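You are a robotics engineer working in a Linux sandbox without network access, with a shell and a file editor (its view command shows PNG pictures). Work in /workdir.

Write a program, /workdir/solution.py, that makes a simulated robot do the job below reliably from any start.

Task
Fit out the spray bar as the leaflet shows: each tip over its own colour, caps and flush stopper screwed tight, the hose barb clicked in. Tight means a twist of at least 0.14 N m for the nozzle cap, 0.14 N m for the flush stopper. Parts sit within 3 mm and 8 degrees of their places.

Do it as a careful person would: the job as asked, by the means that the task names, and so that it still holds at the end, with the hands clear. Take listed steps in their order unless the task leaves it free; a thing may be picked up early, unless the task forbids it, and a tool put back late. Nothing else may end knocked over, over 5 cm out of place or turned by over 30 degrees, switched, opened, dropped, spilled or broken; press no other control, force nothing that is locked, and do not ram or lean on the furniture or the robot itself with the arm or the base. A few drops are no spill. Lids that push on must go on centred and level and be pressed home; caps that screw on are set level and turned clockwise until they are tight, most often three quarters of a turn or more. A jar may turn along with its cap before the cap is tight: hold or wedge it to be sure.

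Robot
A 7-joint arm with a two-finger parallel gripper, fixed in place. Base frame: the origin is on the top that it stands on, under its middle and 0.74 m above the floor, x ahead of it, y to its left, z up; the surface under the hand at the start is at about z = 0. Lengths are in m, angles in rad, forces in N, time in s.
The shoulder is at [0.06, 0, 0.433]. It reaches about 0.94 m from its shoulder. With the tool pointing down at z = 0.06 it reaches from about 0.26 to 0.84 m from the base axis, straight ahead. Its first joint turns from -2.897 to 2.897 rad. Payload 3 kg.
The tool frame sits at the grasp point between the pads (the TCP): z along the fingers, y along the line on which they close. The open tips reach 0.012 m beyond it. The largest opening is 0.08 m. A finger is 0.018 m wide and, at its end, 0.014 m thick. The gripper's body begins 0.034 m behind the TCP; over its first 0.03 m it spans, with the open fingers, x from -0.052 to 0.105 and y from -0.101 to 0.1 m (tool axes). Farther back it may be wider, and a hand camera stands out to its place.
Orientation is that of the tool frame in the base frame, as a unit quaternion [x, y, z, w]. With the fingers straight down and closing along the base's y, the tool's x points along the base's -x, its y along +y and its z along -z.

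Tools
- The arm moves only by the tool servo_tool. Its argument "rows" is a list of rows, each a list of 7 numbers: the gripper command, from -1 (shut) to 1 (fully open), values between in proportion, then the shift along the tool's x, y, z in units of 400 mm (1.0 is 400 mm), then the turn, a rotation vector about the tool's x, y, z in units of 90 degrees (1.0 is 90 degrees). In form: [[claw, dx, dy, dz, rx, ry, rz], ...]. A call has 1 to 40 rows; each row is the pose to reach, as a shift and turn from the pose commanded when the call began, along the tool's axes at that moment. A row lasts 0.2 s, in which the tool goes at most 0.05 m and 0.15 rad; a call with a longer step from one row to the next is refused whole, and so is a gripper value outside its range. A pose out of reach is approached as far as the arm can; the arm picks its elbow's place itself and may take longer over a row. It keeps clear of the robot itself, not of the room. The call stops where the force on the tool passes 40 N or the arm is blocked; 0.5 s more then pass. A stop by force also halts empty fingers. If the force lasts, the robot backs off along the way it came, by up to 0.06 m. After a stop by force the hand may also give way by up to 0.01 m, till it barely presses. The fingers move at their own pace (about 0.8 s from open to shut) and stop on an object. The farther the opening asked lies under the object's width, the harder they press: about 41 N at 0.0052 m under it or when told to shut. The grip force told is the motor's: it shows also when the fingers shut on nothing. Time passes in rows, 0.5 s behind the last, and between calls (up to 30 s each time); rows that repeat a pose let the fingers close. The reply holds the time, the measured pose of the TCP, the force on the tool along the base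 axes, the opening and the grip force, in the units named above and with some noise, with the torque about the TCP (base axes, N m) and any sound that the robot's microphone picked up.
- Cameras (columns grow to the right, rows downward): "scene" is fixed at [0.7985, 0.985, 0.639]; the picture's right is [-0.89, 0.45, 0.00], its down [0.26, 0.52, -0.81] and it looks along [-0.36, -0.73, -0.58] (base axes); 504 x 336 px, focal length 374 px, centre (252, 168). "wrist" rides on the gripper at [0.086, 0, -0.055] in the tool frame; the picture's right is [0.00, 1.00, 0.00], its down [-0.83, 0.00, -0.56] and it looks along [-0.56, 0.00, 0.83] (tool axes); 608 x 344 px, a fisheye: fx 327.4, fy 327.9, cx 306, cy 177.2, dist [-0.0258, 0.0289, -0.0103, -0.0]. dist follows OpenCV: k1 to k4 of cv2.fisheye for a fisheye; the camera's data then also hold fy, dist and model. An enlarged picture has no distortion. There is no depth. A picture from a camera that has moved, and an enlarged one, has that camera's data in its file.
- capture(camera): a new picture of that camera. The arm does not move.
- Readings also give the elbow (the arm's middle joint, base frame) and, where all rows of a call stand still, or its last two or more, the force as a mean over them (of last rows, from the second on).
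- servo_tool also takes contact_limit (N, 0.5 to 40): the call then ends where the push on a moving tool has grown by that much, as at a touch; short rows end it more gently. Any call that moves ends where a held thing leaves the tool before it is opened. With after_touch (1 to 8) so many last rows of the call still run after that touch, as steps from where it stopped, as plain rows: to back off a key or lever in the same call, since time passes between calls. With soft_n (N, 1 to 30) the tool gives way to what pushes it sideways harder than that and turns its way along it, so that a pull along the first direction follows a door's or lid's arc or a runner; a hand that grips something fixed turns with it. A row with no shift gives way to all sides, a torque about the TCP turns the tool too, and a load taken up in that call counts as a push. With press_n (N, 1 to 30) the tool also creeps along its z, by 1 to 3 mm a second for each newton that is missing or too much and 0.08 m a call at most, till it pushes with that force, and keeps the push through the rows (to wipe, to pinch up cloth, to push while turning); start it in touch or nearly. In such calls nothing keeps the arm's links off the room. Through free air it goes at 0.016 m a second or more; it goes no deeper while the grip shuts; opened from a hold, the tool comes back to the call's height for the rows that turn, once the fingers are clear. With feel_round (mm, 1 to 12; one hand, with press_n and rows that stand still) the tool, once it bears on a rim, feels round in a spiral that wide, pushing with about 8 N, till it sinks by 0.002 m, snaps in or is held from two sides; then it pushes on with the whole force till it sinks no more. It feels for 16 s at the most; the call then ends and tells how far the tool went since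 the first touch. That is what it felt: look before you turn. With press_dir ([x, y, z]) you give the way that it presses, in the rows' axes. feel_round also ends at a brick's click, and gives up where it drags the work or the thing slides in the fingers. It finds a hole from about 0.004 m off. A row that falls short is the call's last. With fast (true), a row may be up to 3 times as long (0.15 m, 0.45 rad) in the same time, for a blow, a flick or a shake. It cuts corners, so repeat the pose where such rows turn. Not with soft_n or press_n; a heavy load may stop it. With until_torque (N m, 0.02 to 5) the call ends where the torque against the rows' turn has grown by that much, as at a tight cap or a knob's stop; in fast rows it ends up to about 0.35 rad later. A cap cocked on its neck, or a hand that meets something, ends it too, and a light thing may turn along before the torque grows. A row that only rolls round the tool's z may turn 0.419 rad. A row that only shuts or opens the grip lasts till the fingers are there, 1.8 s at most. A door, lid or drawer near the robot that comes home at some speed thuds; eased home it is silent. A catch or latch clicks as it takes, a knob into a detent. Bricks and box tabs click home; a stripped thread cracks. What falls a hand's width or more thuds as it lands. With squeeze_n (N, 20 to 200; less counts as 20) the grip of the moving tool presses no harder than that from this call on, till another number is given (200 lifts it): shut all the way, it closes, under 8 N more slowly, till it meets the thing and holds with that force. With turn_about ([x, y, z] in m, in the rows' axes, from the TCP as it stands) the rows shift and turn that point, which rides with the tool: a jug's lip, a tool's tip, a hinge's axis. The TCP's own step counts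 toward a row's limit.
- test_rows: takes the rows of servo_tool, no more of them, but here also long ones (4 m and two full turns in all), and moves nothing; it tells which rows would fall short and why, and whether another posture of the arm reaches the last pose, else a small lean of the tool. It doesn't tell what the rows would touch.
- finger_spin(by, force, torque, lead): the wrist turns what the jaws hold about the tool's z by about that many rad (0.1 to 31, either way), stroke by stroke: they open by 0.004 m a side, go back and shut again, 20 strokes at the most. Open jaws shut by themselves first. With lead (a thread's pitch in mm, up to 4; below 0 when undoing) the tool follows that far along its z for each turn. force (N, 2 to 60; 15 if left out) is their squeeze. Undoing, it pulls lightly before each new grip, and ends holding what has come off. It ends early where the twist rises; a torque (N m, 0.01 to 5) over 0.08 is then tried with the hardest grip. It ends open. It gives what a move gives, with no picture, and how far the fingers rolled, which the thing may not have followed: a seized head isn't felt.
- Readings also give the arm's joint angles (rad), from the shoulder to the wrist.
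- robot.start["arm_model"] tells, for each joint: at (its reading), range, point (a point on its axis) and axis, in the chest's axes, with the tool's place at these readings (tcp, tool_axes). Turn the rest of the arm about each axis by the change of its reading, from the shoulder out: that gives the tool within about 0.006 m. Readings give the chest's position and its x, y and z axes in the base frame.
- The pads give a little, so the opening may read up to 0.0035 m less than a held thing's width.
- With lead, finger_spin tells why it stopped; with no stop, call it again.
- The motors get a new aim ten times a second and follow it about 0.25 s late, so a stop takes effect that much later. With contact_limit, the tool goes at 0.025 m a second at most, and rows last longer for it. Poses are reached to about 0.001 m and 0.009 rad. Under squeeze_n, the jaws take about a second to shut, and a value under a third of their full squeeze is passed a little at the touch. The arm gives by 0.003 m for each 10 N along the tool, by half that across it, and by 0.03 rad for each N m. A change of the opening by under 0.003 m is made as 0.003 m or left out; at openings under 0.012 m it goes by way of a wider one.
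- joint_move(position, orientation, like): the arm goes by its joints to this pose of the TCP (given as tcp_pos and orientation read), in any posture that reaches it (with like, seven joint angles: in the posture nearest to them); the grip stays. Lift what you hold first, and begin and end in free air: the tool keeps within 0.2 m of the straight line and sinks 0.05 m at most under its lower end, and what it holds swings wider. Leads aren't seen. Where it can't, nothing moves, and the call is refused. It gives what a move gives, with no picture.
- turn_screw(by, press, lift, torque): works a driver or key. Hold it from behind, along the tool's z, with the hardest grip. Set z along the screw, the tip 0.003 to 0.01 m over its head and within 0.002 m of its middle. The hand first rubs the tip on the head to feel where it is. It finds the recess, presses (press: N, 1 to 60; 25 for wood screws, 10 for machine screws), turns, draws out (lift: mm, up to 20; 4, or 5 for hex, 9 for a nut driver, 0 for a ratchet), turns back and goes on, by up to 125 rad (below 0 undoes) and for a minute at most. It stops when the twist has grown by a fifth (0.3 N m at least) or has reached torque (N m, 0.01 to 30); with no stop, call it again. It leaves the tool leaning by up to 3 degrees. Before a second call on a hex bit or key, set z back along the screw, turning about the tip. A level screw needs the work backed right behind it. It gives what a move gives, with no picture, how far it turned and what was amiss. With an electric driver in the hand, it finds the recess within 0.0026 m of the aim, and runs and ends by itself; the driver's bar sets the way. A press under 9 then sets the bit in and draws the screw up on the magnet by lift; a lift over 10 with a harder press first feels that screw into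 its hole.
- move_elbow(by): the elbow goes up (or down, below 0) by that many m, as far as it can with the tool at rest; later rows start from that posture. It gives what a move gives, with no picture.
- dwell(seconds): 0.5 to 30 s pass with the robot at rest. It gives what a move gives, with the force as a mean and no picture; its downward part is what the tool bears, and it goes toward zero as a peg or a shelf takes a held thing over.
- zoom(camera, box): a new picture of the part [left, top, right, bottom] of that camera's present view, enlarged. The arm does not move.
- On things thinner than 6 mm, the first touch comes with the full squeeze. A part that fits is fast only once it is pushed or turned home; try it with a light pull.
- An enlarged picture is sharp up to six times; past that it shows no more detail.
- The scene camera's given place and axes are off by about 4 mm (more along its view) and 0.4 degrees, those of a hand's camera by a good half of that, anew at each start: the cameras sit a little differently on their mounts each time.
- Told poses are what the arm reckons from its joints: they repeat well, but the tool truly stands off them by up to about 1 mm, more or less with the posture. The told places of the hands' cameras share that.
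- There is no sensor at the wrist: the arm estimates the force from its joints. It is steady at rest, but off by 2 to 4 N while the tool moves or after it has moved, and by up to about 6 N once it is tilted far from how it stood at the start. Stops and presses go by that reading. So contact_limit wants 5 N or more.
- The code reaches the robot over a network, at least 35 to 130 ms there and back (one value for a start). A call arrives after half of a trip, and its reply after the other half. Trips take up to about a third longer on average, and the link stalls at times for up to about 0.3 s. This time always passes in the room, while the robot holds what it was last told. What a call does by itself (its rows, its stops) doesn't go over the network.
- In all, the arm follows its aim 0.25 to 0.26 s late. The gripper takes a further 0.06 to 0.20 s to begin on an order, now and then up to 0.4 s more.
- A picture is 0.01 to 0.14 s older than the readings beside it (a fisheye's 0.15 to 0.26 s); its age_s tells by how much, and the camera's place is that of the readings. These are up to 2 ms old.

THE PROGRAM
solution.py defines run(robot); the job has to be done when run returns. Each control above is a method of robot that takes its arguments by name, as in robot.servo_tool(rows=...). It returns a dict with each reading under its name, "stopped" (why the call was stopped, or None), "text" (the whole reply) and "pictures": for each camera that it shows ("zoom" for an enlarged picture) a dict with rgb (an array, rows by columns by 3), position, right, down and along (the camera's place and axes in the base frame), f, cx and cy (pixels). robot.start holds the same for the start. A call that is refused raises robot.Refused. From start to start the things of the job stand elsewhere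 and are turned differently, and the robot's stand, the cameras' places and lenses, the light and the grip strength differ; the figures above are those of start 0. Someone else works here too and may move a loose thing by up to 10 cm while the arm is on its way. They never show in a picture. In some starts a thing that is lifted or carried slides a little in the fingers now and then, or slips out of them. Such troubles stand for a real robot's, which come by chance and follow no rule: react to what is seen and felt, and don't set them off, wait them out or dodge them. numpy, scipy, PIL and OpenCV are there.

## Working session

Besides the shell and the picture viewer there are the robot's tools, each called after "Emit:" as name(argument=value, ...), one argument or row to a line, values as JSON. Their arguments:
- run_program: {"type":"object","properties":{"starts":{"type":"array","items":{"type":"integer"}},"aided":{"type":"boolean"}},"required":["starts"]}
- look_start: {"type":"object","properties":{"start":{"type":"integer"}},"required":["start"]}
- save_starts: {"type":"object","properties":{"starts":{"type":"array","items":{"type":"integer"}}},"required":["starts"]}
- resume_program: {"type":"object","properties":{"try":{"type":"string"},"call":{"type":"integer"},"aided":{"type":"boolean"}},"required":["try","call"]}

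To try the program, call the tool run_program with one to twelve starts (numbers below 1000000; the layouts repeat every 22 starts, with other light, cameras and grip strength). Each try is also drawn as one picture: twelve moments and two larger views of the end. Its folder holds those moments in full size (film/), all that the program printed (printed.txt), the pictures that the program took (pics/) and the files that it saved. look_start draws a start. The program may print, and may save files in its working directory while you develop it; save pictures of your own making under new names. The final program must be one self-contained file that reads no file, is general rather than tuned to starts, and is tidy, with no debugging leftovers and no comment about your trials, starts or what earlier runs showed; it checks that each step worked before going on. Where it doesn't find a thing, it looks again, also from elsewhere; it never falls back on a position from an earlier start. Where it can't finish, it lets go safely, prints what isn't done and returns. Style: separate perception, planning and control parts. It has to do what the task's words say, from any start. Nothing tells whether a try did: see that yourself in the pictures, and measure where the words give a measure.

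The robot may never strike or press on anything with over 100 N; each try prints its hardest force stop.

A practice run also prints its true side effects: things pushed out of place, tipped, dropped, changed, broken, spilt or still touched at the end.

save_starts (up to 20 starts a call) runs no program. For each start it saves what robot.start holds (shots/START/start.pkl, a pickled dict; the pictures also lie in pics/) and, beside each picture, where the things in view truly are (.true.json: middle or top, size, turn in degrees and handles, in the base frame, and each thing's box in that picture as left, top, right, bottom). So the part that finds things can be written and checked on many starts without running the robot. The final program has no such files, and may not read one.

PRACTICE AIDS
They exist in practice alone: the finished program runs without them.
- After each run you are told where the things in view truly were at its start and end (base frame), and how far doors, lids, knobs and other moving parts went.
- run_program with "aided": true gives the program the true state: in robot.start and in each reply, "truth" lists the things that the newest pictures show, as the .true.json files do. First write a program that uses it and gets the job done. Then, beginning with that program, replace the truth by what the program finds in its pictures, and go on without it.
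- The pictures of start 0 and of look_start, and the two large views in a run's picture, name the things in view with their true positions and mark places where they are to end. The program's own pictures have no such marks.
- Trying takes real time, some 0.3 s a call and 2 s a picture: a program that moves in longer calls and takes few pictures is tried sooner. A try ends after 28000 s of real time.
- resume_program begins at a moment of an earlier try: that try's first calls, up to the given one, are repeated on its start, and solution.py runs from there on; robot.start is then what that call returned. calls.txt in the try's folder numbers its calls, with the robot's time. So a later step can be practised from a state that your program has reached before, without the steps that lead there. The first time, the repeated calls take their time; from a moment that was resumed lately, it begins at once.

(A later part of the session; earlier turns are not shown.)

View /tmp/m.png

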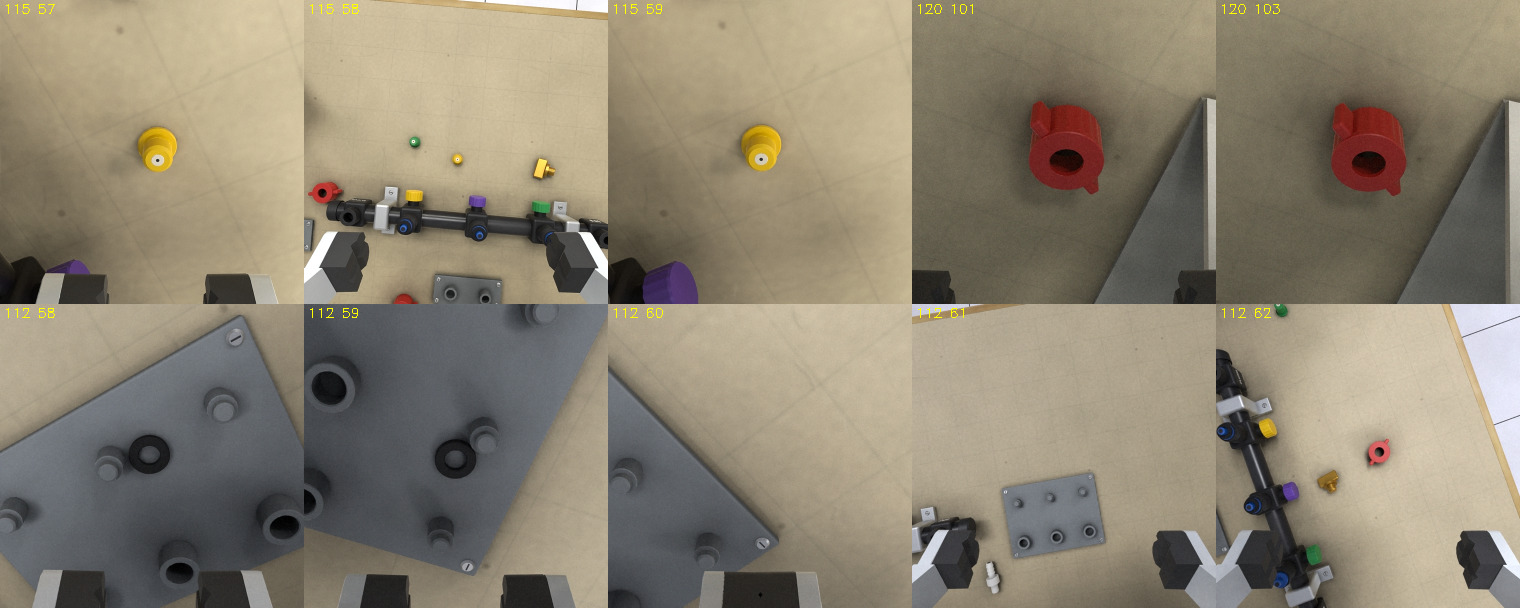

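```bash
cd /workdir && wc -l src/*.py tools/* && cat src/a_head.py src/b_shapes.py
```

```text
   106 src/a_head.py
   245 src/b_shapes.py
   263 src/c_see.py
   374 src/d_find.py
    90 src/e_kin.py
   406 src/f_plan.py
   266 src/g_arm.py
   273 src/h_job.py
    65 src/kin.py
     2 tools/both.py
     5 tools/build.sh
    13 tools/calib.pkl
     3 tools/data.py
    94 tools/dev.py
     8 tools/ed.py
    12 tools/inhand.py
    21 tools/layouts.py
     4 tools/leaf.pkl
    16 tools/mont.py
    17 tools/plan.py
    12 tools/show.py
    16 tools/sum.py
    79 tools/things.pkl
     4 tools/tr.sh
     3 tools/two.sh
    97 tools/wrap.py
  2494 total
"""Fit out the spray bar: strainers, seals, tips, caps, hose barb, flush stopper.

The file has four parts: shapes (what the parts and the hand look like), perception
(finding things in pictures), planning (postures, grasps and free paths) and control
(moving the arm and doing the steps of the leaflet).
"""
import contextlib
import itertools
import time
from dataclasses import dataclass
from functools import cached_property

import cv2
import numpy as np
from scipy import ndimage
from scipy.optimize import least_squares
from scipy.sparse.csgraph import dijkstra
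from scipy.spatial import ConvexHull, cKDTree
from scipy.spatial.transform import Rotation

MM = 0.001
UP = np.array([0.0, 0.0, 1.0])


def unit(v):
    v = np.asarray(v, float)
    return v / np.maximum(np.linalg.norm(v, axis=-1, keepdims=True), 1e-12)


def turn(rotvec):
    return Rotation.from_rotvec(rotvec).as_matrix()


def rotvec_of(matrix):
    return Rotation.from_matrix(matrix).as_rotvec()


def wrap(angle):
    return (angle + np.pi) % (2 * np.pi) - np.pi


def heading(v):
    return float(np.arctan2(v[1], v[0]))


def flat(angle):
    return np.array([np.cos(angle), np.sin(angle), 0.0])


def angle_between(a, b):
    return float(np.arccos(np.clip(unit(a) @ unit(b), -1, 1)))


@dataclass(frozen=True, eq=False)
class Pose:
    """A rigid frame: place p and axes R (as columns)."""
    p: np.ndarray
    R: np.ndarray

    def __matmul__(self, other):
        return Pose(self.p + self.R @ other.p, self.R @ other.R)

    def inverse(self):
        return Pose(-self.R.T @ self.p, self.R.T)

    def apply(self, points):
        return np.asarray(points, float) @ self.R.T + self.p

    def local(self, points):
        return (np.asarray(points, float) - self.p) @ self.R

    def shifted(self, shift):
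        return Pose(self.p + np.asarray(shift, float), self.R)

    def turned(self, rotvec, about=None):
        about = self.p if about is None else about
        spin = turn(rotvec)
        return Pose(about + spin @ (self.p - about), spin @ self.R)

    def towards(self, other, share):
        spin = turn(share * rotvec_of(other.R @ self.R.T))
        return Pose(self.p + share * (other.p - self.p), spin @ self.R)

    def gap_to(self, other):
        return (float(np.linalg.norm(other.p - self.p)),
                float(np.linalg.norm(rotvec_of(other.R @ self.R.T))))

    @property
    def axis(self):
        return self.R[:, 2]


def line(start, goal, pace):
    """Poses that lead straight to the goal in steps of at most pace."""
    distance, angle = start.gap_to(goal)
    count = int(max(distance / pace, angle / 0.12)) + 1
    return [start.towards(goal, k / count) for k in range(1, count + 1)]


def tool_axes(yaw, pitch=0.0):
    """Fingers down. yaw leads from the camera to the fingers; pitch > 0 lowers the camera."""
    return turn(yaw * UP) @ turn([0.0, -pitch, 0.0]) @ np.diag([-1.0, 1.0, -1.0])


def tool_pose(reading):
    return Pose(np.array(reading["tcp_pos"]), Rotation.from_quat(reading["orientation"]).as_matrix())


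# ---------------------------------------------------------------------------- shapes

class Piece:
    """A convex lump of one colour; corners are given in mm."""

    def __init__(self, corners, paint):
        hull = ConvexHull(np.asarray(corners, float) * MM)
        self.points = hull.points[hull.vertices]
        self.planes = np.unique(np.round(hull.equations, 6), axis=0)
        self.paint = paint

    def entry(self, origin, rays):
        """How far along each ray the piece begins; infinite where the ray misses it."""
        slope = rays @ self.planes[:, :3].T
        far = -(self.planes[:, :3] @ origin + self.planes[:, 3]) / np.where(slope == 0, 1e-12, slope)
        enter = np.where(slope < 0, far, 0).max(1)
        leave = np.where(slope >= 0, far, np.inf).min(1)
        return np.where(enter < leave, enter, np.inf)


def skin(piece, step):
    """Points all over a piece's surface, about a step apart."""
    dots = [piece.points]
    for triangle in piece.points[ConvexHull(piece.points).simplices]:
        n = int(np.ceil(2 * np.linalg.norm(triangle - np.roll(triangle, 1, 0), axis=1).max() / step))
        dots.append(np.array([(i, j, n - i - j) for i in range(n + 1) for j in range(n + 1 - i)]) @ triangle / n)
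    dots = np.vstack(dots)
    tree, wanted = cKDTree(dots), np.ones(len(dots), bool)
    for k, dot in enumerate(dots):
        if wanted[k]:
            wanted[[near for near in tree.query_ball_point(dot, 0.8 * step) if near > k and near >= len(piece.points)]] = False
    return dots[wanted]


def ring(radius, height, count=40):
    angle = np.arange(count) * 2 * np.pi / count
    return np.stack([radius * np.cos(angle), radius * np.sin(angle), np.full(count, height)], 1)


def lathe(paint, *profile):
    return Piece(np.vstack([ring(radius, height) for radius, height in profile]), paint)


def corners(x, y, z):
    return np.array([[a, b, c] for a in x for b in y for c in z], float)


def slab(paint, x, y, z, rounding):
    inner = corners(*[(low + rounding, high - rounding) for low, high in (x, y, z)])
    ball = rounding * unit([p for p in corners(*[(-1, 0, 1)] * 3) if p.any()])
    return Piece((inner[:, None] + ball).reshape(-1, 3), paint)


@dataclass(frozen=True)
class Hold:
    """Where the pads may take a part to fit it (mm, along its axis from its lower end)."""
    span: tuple              # the stretch that the pads touch
    width: float
    lowest: float            # the fingers stay above this place
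    across: tuple = None     # the line on which the pads close and its leeway (degrees); None: any


@dataclass(frozen=True, eq=False)
class Kind:
    """A sort of part. Its frame lies in its lower end, with z along its axis."""
    name: str
    paint: str
    pieces: tuple
    rests: tuple             # tilt and spin (degrees) in which it lies still
    holds: tuple
    heights: tuple           # of its lower end over the table (mm): where the port begins to guide it, set on, home
    winged: bool = False

    @cached_property
    def points(self):
        return np.vstack([piece.points for piece in self.pieces])

    @cached_property
    def skin(self):
        return np.vstack([skin(piece, 1.5 * MM) for piece in self.pieces])

    @cached_property
    def centre(self):
        return UP * self.points[:, 2].max() / 2

    @cached_property
    def size(self):
        return float(np.linalg.norm(self.points - self.centre, axis=1).max())

    def rest_axes(self, rest):
        tilt, spin = np.radians(rest)
        return turn([tilt, 0, 0]) @ turn(spin * UP)

    def resting(self, place, R):
        """The pose with these axes whose middle is over the place and whose lowest point is level with it."""
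        middle = R @ self.centre
        return Pose(np.asarray(place) - [middle[0], middle[1], (self.points @ R[2]).min()], R)


def tip_kind(paint):
    return Kind(f"{paint} tip", paint,
                (lathe(paint, (8.5, 0), (8.5, 2.2)), lathe(paint, (6.2, 2.2), (6.2, 13.8), (5.1, 15)),
                 lathe(None, (3.2, 14.9), (3.2, 15.1))),
                ((0, 0), (101, 0), (180, 0)), (Hold((7, 13.8), 12.4, lowest=5.5),), (85, 82, 82))


STRAINER = Kind("strainer", "blue",
                (lathe("blue", (3.9, 0), (5.6, 1.7), (5.6, 3.2)), lathe(None, (5.75, 3.2), (5.75, 22.2)),
                 lathe("blue", (8.45, 22.2), (8.45, 25.1)), lathe("blue", (4, 25.1), (4, 32), (3.2, 33)),
                 lathe(None, (2.8, 32.9), (2.8, 33.1))),
                ((0, 0), (82, 0)), (Hold((26, 32), 8, lowest=25.8), Hold((22.2, 25.1), 17, lowest=20)), (70, 54, 54))
SEAL = Kind("seal", "black", (lathe("black", (8.5, 0), (8.5, 2.9)),), ((0, 0),), (Hold((0, 2.9), 17, lowest=-1.9),), (85.8, 79, 79))
TIPS = {paint: tip_kind(paint) for paint in ("yellow", "purple", "green", "orange")}
CAP = Kind("cap", "red",
           (lathe("red", (14.9, 0), (14.9, 19.2), (14.1, 20)), slab("red", (-21.8, 21.8), (-2.5, 2.5), (3, 19), 1.2)),
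           ((0, 0), (180, 0), (90, 37), (90, 0), (90, -37)),
           (Hold((7, 19), 30, lowest=6, across=(90, 40)), Hold((7, 18), 43.6, lowest=6, across=(0, 16))), (74.5, 72, 68), winged=True)
BARB = Kind("hose barb", "white",
            (lathe("white", (4, 0), (5, 1), (5, 14)), lathe("white", (8.5, 13.8), (9, 14.3), (9, 23.2), (8.1, 24)),
             lathe("white", (4.3, 24), (4.3, 29)),
             *(lathe("white", (5.4, z), (4.25, z + 17 / 3)) for z in 29 + 17 / 3 * np.arange(3))),
            ((90, 0), (0, 0)), (Hold((14.5, 23), 18, lowest=9), Hold((29, 41), 10.5, lowest=25)), (58.5, 49, 48))
STOPPER = Kind("flush stopper", "brass",
               (lathe("brass", (5, 0), (5.85, 0.9), (5.85, 9)), lathe("brass", (10, 9), (10, 13)),
                slab("brass", (-15, 15), (-3, 3), (13, 28), 2)),
               ((114, 0), (0, 0)), (Hold((15, 26), 30, lowest=8, across=(0, 0)),), (61, 59, 53), winged=True)
KINDS = (STRAINER, SEAL, *TIPS.values(), CAP, BARB, STOPPER)

# How the upright hand takes a part to drive it home (mm): the TCP's height over its lower end, and the opening.
UPRIGHT_HOLDS = {CAP: (18, 56), STOPPER: (27, 44), BARB: (38, 26)}
PITCH = 2 * MM


@dataclass(eq=False)
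class Thing:
    kind: Kind
    pose: Pose
    match: float = 1.0       # how well the pictures bore it out, from 0 to 1

    @property
    def middle(self):
        return self.pose.apply(self.kind.centre)

    @property
    def floor(self):
        return float(self.pose.apply(self.kind.points)[:, 2].min())

    @property
    def standing(self):
        return self.pose.axis[2] > 0.9

    @property
    def perched(self):
        """Whether it sits on a peg or a port, with free air round its lower end."""
        return self.floor > 0.009

    @property
    def solids(self):
        return [(piece, self.pose) for piece in self.kind.pieces]


@dataclass(frozen=True)
class Port:
    """An opening on top of the bar (mm): its place along the bar, its rim's height, its bore."""
    name: str
    along: float
    top: float
    bore: float


NOZZLES = (Port("first nozzle", -90, 76, 6), Port("middle nozzle", 0, 76, 6), Port("third nozzle", 90, 76, 6))
FLUSH, INLET = Port("FLUSH", -168, 62, 6.1), Port("IN", 168, 62, 5)
PORTS = (FLUSH, *NOZZLES, INLET)
CHAMFER = 0.6
KNOB = np.array([0, 31.5, 32.5]) * MM


def rod(axis, middle, radius, ends):
    """A round lump that lies along one of the frame's axes."""
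    points = np.vstack([ring(radius * 1.02, end, 12) @ turn(np.pi / 12 * UP) for end in ends])
    return Piece(np.roll(points, axis + 1, axis=1) + middle, None)


def block(x, y, z):
    return Piece(corners(x, y, z), None)


# The bar's frame lies on the table under the middle nozzle, x towards IN, y towards the knobs.
BAR = ([rod(0, (0, 0, 32.5), 11, (-195, 195))]
       + [rod(0, (0, 0, 32.5), 12.5, ends) for ends in ((-203, -190), (190, 203))]
       + [block((p.along - 14, p.along + 14), (-16, 16), (16.5, 52)) for p in NOZZLES]
       + [block((p.along - 13, p.along + 13), (-15.5, 15.5), (17.5, 49)) for p in (FLUSH, INLET)]
       + [rod(2, (p.along, 0, 0), 11.5, (48, p.top)) for p in PORTS]
       + [rod(1, (p.along, 0, 32.5), radius, ends) for p in NOZZLES for radius, ends in ((7.5, (15, 26)), (12.5, (25, 38)))]
       + [block((x - 9, x + 9), (-17.5, 17.5), (0, 49)) for x in (-130, 130)]
       + [block((x - 9, x + 9), (-36, 36), (0, 6)) for x in (-130, 130)])

PLATE = 5 * MM


@dataclass(frozen=True)
class Rack:
    """A plate with pegs and sockets, screwed to the table square to the bar (mm, in the bar's axes)."""
    place: tuple
    size: tuple
    studs: tuple             # x, y, radius and height of each, from the plate's middle

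    @cached_property
    def pieces(self):
        return (block(*((-side / 2, side / 2) for side in self.size), (0, PLATE / MM)),
                *(rod(2, (x, y, 0), radius, (PLATE / MM, top)) for x, y, radius, top in self.studs))


RACKS = (Rack((320, -10), (140, 110), tuple((x, *stud) for x in (-50, 0, 50) for stud in ((31, 5.5, 15), (31, 3.6, 20), (-30, 9.1, 16)))),
         Rack((-334.5, -49.5), (175, 49), tuple((x, 0, *stud) for x in (-67.5, -22.5, 22.5, 67.5) for stud in ((5.8, 11), (3.6, 16)))),
         Rack((0, -115), (102, 46), ((-26, 0, 9.2, 13), (26, 0, 8.4, 19))))

# The leaflet's frame lies under the middle of its lower edge, y towards the reader.
LEAFLET_WIDTH, LEAFLET_SLOPE = 0.42, np.array([0, -0.187, 0.265])
LEAFLET = Piece(np.vstack([corners((-212, 212), (2, -195), (0,)), corners((-212, 212), (-185, -195), (267,))]), None)

# What stands behind the leaflet is not looked at, so the arm stays out of there. In the bar's frame.
BEYOND = (block((-900, 900), (-900, -360), (0, 200)), block((-900, 900), (-900, -560), (0, 1200)))

# One finger in the tool's axes, from its pad's face outwards.
FINGER = Piece(np.vstack([corners((-9.2, 9.2), (0, 14), (10, -5)), corners((-6.5, 6.5), (0, 13.5), (12.5,)),
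                          corners((-10.5, 10.5), (3, 26.5), (-24, -40))]), None)
# Three straight edges of a finger's dark pad, by their ends: at the tip, on the outside and at the rear.
PAD_EDGES = np.array([[(7.08, 2.5, 11.11), (7.08, 7, 11.11)], [(8.75, 9.45, 6), (8.75, 9.45, -3.5)], [(-8.92, 6, -5.22), (-8.92, 1.5, -5.22)]]) * MM
HAND = (block((-20, 20), (-102, 101), (-60, -34)), block((-31, 31), (-102, 101), (-108, -60)),
        block((-52, -29), (-17, 17), (-81, -45)),
        Piece([(x, y, z) for x, z in ((96, -47), (109, -67), (72, -63), (85, -83), (30, -86), (30, -98)) for y in (-13, 13)], None))


def fingers(tool, gap):
    return [(FINGER, tool @ Pose(R @ [0, gap / 2, 0], R)) for R in (np.eye(3), np.diag([-1.0, -1.0, 1.0]))]


# The robot's stand in the base frame, and the berth that the hand has to give its body.
STAND = [(piece, Pose(np.zeros(3), np.eye(3))) for piece in (
    block((-200, 157), (-137, 227), (64, 107)), rod(2, (0, 0, 0), 125, (0, 240)),
    rod(2, (60, 0, 0), 70, (240, 500)), rod(2, (-150, 170, 0), 40, (100, 1200)))]
BERTH = (rod(2, (60, 0, 0), 98, (100, 500)), Pose(np.zeros(3), np.eye(3)))
```

```bash
cd /workdir && cat src/c_see.py
```

```text
# ---------------------------------------------------------------------------- perception

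# Colours are judged against the table's: hue (degrees, from red over yellow) and its leeway.
HUES = {"red": (15, 27), "orange": (55, 13), "brass": (80, 13), "yellow": (80, 13),
        "green": (180, 35), "blue": (243, 24), "purple": (292, 22)}


def soft(x):
    return np.clip(0.5 + 0.5 * x, 0, 1)


def tones(rgb):
    """Redness, yellowness and lightness of each pixel, as logarithms."""
    r, g, b = cv2.split(np.log(cv2.GaussianBlur(rgb.astype(np.float32), (0, 0), 0.8) + 12))
    return cv2.merge([r - g, (r + g) / 2 - b, (r + g + b) / 3])


def sample(image, pixels):
    """The image's values at the pixels; zero outside it."""
    grid = np.asarray(pixels, np.float32).reshape(-1, 2)
    rows = np.resize(grid, (len(grid) // 1000 + 1, 1000, 2)) if len(grid) else np.zeros((1, 1, 2), np.float32)
    values = cv2.remap(image, rows, None, cv2.INTER_LINEAR)
    return values.reshape(-1, *image.shape[2:])[:len(grid)].reshape(*np.shape(pixels)[:-1], *image.shape[2:])


class Eye:
    """The hand's camera: where it sits on the tool, and how it sees the table's colour."""

    def __init__(self, start):
        picture = start["pictures"]["wrist"]
        axes = Rotation.from_matrix(np.array([picture[k] for k in ("right", "down", "along")]).T).as_matrix()
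        self.told = tool_pose(start).inverse() @ Pose(np.array(picture["position"]), axes)
        self.mount = self.told
        self.f, self.centre = picture["f"], np.array([picture["cx"], picture["cy"]])
        self.frame = np.array(picture["rgb"].shape[1::-1])
        self.table = np.array([0.07, 0.22, 4.9], np.float32)

    def learn_table(self, views):
        """Of the colours that fill much of the pictures, the table's is the yellowest."""
        values = np.vstack([tones(view.rgb)[::4, ::4].reshape(-1, 3) for view in views])
        values = values[values[:, 2] > 3.9]
        tries = values[::len(values) // 400 + 1]
        alike = np.linalg.norm(values[None, :, :2] - tries[:, None, :2], axis=2) < 0.035
        shares = alike.mean(axis=1)
        chosen = alike[np.argmax(np.where(shares >= min(0.06, shares.max()), tries[:, 1], -np.inf))]
        for _ in range(4):
            self.table = np.median(values[chosen], axis=0)
            chosen = np.linalg.norm(values[:, :2] - self.table[:2], axis=1) < 0.045

    def box(self, tool, target, half):
        """The part of the picture that shows the target and what lies within half of it."""
        way = (tool @ self.mount).local(target)
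        middle = self.centre + self.f * angle_between(way, UP) * unit(way[:2])
        size = np.clip(self.f * np.arctan(half / np.linalg.norm(way)), 40, self.frame[1] / 2)
        middle = np.clip(middle, size, self.frame - size)
        return [float(v) for v in (*(middle - size), *(middle + size))]


class View:
    """An enlarged picture from the hand, with the tool's pose and opening when it was taken."""

    def __init__(self, picture, tool, gap, eye):
        self.rgb, self.f = np.asarray(picture["rgb"]), picture["f"]
        self.centre = np.array([picture["cx"], picture["cy"]])
        self.frame = np.array(self.rgb.shape[1::-1])
        self.tool, self.gap, self.eye = tool, gap, eye
        self._evidence = {}

    @property
    def camera(self):
        return self.tool @ self.eye.mount

    def project(self, points):
        local = self.camera.local(points)
        return local[..., :2] / np.maximum(local[..., 2:], 0.01) * self.f + self.centre

    def rays(self, pixels):
        way = (np.asarray(pixels, float) - self.centre) / self.f
        return unit(np.concatenate([way, np.ones_like(way[..., :1])], -1) @ self.camera.R.T)

    def on_level(self, pixels, height):
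        rays, origin = self.rays(pixels), self.camera.p
        return origin + rays * (height - origin[2]) / np.minimum(rays[..., 2:], -0.05)

    def scale(self, point):
        """Pixels for each metre at that point."""
        return self.f / max(self.camera.local(point)[2], 0.02)

    def holds(self, pixels, margin=0):
        return np.all((pixels >= margin) & (pixels < self.frame - 1 - margin), axis=-1)

    @property
    def fingers(self):
        return fingers(self.tool, self.gap)

    def cover(self, solids, grow=0):
        """The pixels that the solids take up, grown by so many pixels."""
        mask = np.zeros(self.rgb.shape[:2], np.uint8)
        for piece, pose in solids:
            pixels = np.clip(self.project(pose.apply(piece.points)), -2e4, 2e4)
            cv2.fillConvexPoly(mask, cv2.convexHull(np.round(pixels).astype(np.int32)), 1)
        return cv2.dilate(mask, np.ones((2 * int(grow) + 1,) * 2, np.uint8)) > 0

    @cached_property
    def tone(self):
        return tones(self.rgb) - self.eye.table

    @cached_property
    def backdrop(self):
        """The lightness of what lies round each pixel, within some 4 cm."""
        width = int(np.clip(9 * self.frame[0] / (0.07 * self.scale(self.on_level(self.frame / 2, 0))), 12, 150))
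        small = cv2.resize(self.tone[..., 2], (width, width), interpolation=cv2.INTER_AREA)
        return cv2.resize(ndimage.percentile_filter(small, 60, size=9, mode="reflect"), tuple(self.frame))

    def evidence(self, paint):
        """How much each pixel looks like that paint, from 0 to 1."""
        if paint not in self._evidence:
            self._evidence[paint] = self._judge(paint).astype(np.float32)
        return self._evidence[paint]

    def _judge(self, paint):
        red, yellow, light = cv2.split(self.tone)
        if paint in HUES:
            hue, leeway = np.radians(HUES[paint])
            off = np.abs(wrap(np.arctan2(yellow + 0.1, red + 0.04) - hue))
            return soft((np.hypot(red + 0.04, yellow + 0.1) - 0.38) / 0.1) * soft((leeway - off) / 0.08)
        if paint == "table":
            return soft((0.075 - np.hypot(red, yellow - 0.05 * np.minimum(light, 0))) / 0.03) * soft((light + 1.1) / 0.1)
        if paint == "paper":
            return soft((0.05 - np.hypot(red + 0.04, yellow + 0.14)) / 0.02) * soft((light + 0.4) / 0.1)
        grey = soft((0.12 - np.hypot(red + 0.07, (yellow + 0.18) / 2)) / 0.03)
        if paint == "white":
            lift = light - self.backdrop
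            return grey * soft((-0.085 - yellow) / 0.03) * soft((yellow + 0.205) / 0.04 + lift / 0.2)
        if paint == "black":
            return grey * soft((self.backdrop - light - 0.45) / 0.15)
        return grey * soft((-0.65 - light) / 0.15)


def outline(view, thing, others):
    """Points on the part of a thing's outline that shows, with their pixels and outward normals."""
    step, origin = 0.7 * MM * view.scale(thing.middle), view.camera.p
    found = []
    for piece in (p for p in thing.kind.pieces if p.paint):
        points = thing.pose.apply(piece.points)
        pixels = view.project(points)
        order = cv2.convexHull(pixels.astype(np.float32), returnPoints=False)[:, 0]
        order = np.append(order, order[0])
        sides = np.diff(pixels[order], axis=0)
        run = np.append(0, np.cumsum(np.linalg.norm(sides, axis=1)))
        at = np.arange(step / 2, run[-1], max(step, 1.5))
        along = unit(sides[np.searchsorted(run, at) - 1])
        points = np.stack([np.interp(at, run, c) for c in points[order].T], 1)
        found.append((points, np.stack([along[:, 1], -along[:, 0]], 1), np.full(len(at), id(piece))))
    points, normals, owner = (np.concatenate(column) for column in zip(*found))
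    pixels, depth = view.project(points), np.linalg.norm(points - origin, axis=1)
    outside, inside = view.rays(pixels + 0.4 * step * normals), view.rays(pixels - 0.4 * step * normals)
    shown = view.holds(pixels, 6)
    for piece, pose in thing.solids + list(others):
        entry = piece.entry(pose.local(origin), outside @ pose.R)
        limit = np.inf if piece.paint == thing.kind.paint else depth
        shown &= (entry >= limit) | (owner == id(piece))
    for piece, pose in view.fingers:
        for rays in (outside, inside):
            shown &= np.isinf(piece.entry(pose.local(origin), rays @ pose.R))
    return points[shown], pixels[shown], normals[shown]


def find_edges(view, paint, pixels, normals, reach):
    """How far outward of each pixel the paint ends, within reach, and how clear that edge is."""
    width = 3
    steps = np.arange(-int(reach) - 2 * width, int(reach) + 2 * width + 1)
    lines = pixels[:, None] + steps[:, None] * normals[:, None]
    tone = sample(view.tone, lines)
    profile = -tone[..., 2] / 0.6 if paint in ("black", "bore") else sample(view.evidence(paint), lines)
    drop = ndimage.correlate1d(profile, np.r_[np.ones(width), 0, -np.ones(width)] / width, axis=1)
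    drop = np.where(view.holds(lines, width + 1), drop, 0)[:, 2 * width:-2 * width]
    near = np.exp(-0.5 * (steps[2 * width:-2 * width] / max(reach, 1)) ** 2)
    rows, best = np.arange(len(pixels)), np.argmax(drop * near, axis=1)
    colour = sample(view.rgb.astype(np.float32), lines)
    change = np.linalg.norm(ndimage.gaussian_filter1d(colour, 0.8, axis=1, order=1), axis=2)
    window = best[:, None] + 2 * width + np.arange(-width, width + 1)
    peak = window[rows, np.argmax(change[rows[:, None], window] * np.hanning(2 * width + 7)[3:-3], axis=1)]
    a, b, c = (change[rows, peak + k] for k in (-1, 0, 1))
    shift = np.clip(0.5 * (a - c) / np.minimum(a - 2 * b + c, -1e-6), -0.5, 0.5)
    return steps[peak] + shift, soft((drop[rows, best] - 0.3) / 0.15)


def edge_terms(view, thing, others, span):
    """For each outline point: how it follows the thing's motion, how far off its edge is, and how clear."""
    points, pixels, normals = outline(view, thing, others)
    if len(points) < 12:
        return np.zeros((1, 7)), np.zeros(1), np.zeros(1), np.ones(1)
    scale = view.scale(thing.middle)
    offsets, clear = find_edges(view, thing.kind.paint, pixels, normals, max(span * scale, 2))
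    local = view.camera.local(points)
    slope = np.column_stack([normals, -np.sum(normals * local[:, :2], 1) / local[:, 2]]) @ view.camera.R.T
    J = np.column_stack([slope, np.cross(points - thing.middle, slope), np.ones(len(points))])
    return J, offsets * local[:, 2] / view.f, clear, np.full(len(points), 1 / scale)


def fit(views, thing, spread, axes=np.eye(3), others=(), reach=3 * MM):
    """Moves a thing till its outline lies on the pictures' edges.

    spread tells how far its middle (m) and its turn (rad) may be off, along and about the axes.
    """
    kind, pose, match = thing.kind, thing.pose, 0.0
    stiffness = np.diag(np.append(1 / np.square(spread), (0.06 * MM) ** -2))
    stiffness[:3, :3], stiffness[3:6, 3:6] = (axes @ s @ axes.T for s in (stiffness[:3, :3], stiffness[3:6, 3:6]))
    for span in np.geomspace(reach, 0.4 * MM, 7):
        now = Thing(kind, pose)
        terms = [edge_terms(view, now, others, span) for view in views]
        J, offsets, clear, pixel = (np.concatenate(column) for column in zip(*terms))
        drift = np.concatenate([now.middle - thing.middle, rotvec_of(pose.R @ thing.pose.R.T), [0]])
        move, tolerance = np.zeros(7), np.maximum(max(span / 3, 0.25 * MM), 0.8 * pixel)
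        for _ in range(5):
            weight = clear / (1 + ((offsets - J @ move) / tolerance) ** 2) ** 2 / tolerance ** 2
            move = np.linalg.solve(J.T @ (J * weight[:, None]) + stiffness, J.T @ (weight * offsets) - stiffness @ drift)
        pose = pose.turned(move[3:6], now.middle).shifted(move[:3])
        match = float(np.mean(clear * (np.abs(offsets - J @ move) < np.maximum(0.4 * MM, 1.2 * pixel))))
    return Thing(kind, pose, match)


def search(view, kind, poses, reach, hidden=None):
    """The one of the poses that, slid level by up to reach, covers the kind's paint best."""
    middle = poses[0].apply(kind.centre)
    zoom = min(1.0, 1.6 / MM / view.scale(middle))
    half, slide = (int(np.ceil(zoom * view.scale(middle) * 1.2 * d)) for d in (kind.size + 3 * MM, reach))
    corner = zoom * view.project(middle) - half
    warp = np.column_stack([zoom * np.eye(2), slide - corner])
    evidence = view.evidence(kind.paint)
    if kind is SEAL:
        evidence = np.maximum(evidence, small_holes(evidence > 0.5, (6 * MM * view.scale(middle)) ** 2 * np.pi))
    seen = ~view.cover(view.fingers) if hidden is None else ~(hidden | view.cover(view.fingers))
    vote = cv2.warpAffine(cv2.GaussianBlur((2 * evidence - 1) * seen, (0, 0), 0.4 / zoom), warp, (2 * (half + slide) + 1,) * 2)
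    best = (-np.inf,)
    for pose in poses:
        mask = np.zeros((2 * half + 1,) * 2, np.uint8)
        for piece in sorted(kind.pieces, key=lambda p: -np.linalg.norm(pose.apply(p.points.mean(0)) - view.camera.p)):
            pixels = zoom * view.project(pose.apply(piece.points)) - corner
            cv2.fillConvexPoly(mask, cv2.convexHull(np.round(16 * pixels).astype(np.int32)), int(bool(piece.paint)), shift=4)
        _, score, _, at = cv2.minMaxLoc(cv2.matchTemplate(vote, mask.astype(np.float32), cv2.TM_CCORR))
        best = max(best, (score, pose, mask, at), key=lambda b: b[0])
    _, pose, mask, (u, v) = best
    patch = vote[v:v + 2 * half + 1, u:u + 2 * half + 1]
    near = cv2.dilate(mask, np.ones((2 * int(3 * MM * zoom * view.scale(middle)) + 1,) * 2, np.uint8)) > 0
    both, inside = np.sum((patch > 0) & (mask > 0)), mask > 0
    either = both + np.sum((patch < 0) & inside) + np.sum((patch > 0) & near & ~inside) + 0.3 * np.sum((patch == 0) & inside)
    old = pose.apply(kind.centre)
    new = view.on_level(view.project(old) + (np.array([u, v]) - slide) / zoom, old[2])
    return Thing(kind, pose.shifted(new - old), both / max(either, 1))


def small_holes(mask, area):
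    _, labels, stats, _ = cv2.connectedComponentsWithStats((~mask).astype(np.uint8), connectivity=4)
    return ((stats[:, cv2.CC_STAT_AREA] < area)[labels] & ~mask).astype(np.float32)


def resting_poses(kind, rest, place):
    sweep = 360 if rest[0] % 180 else 180 if kind.winged else 1
    return [kind.resting(place, turn(yaw * UP) @ kind.rest_axes(rest)) for yaw in np.radians(np.arange(0, sweep, 12))]
```

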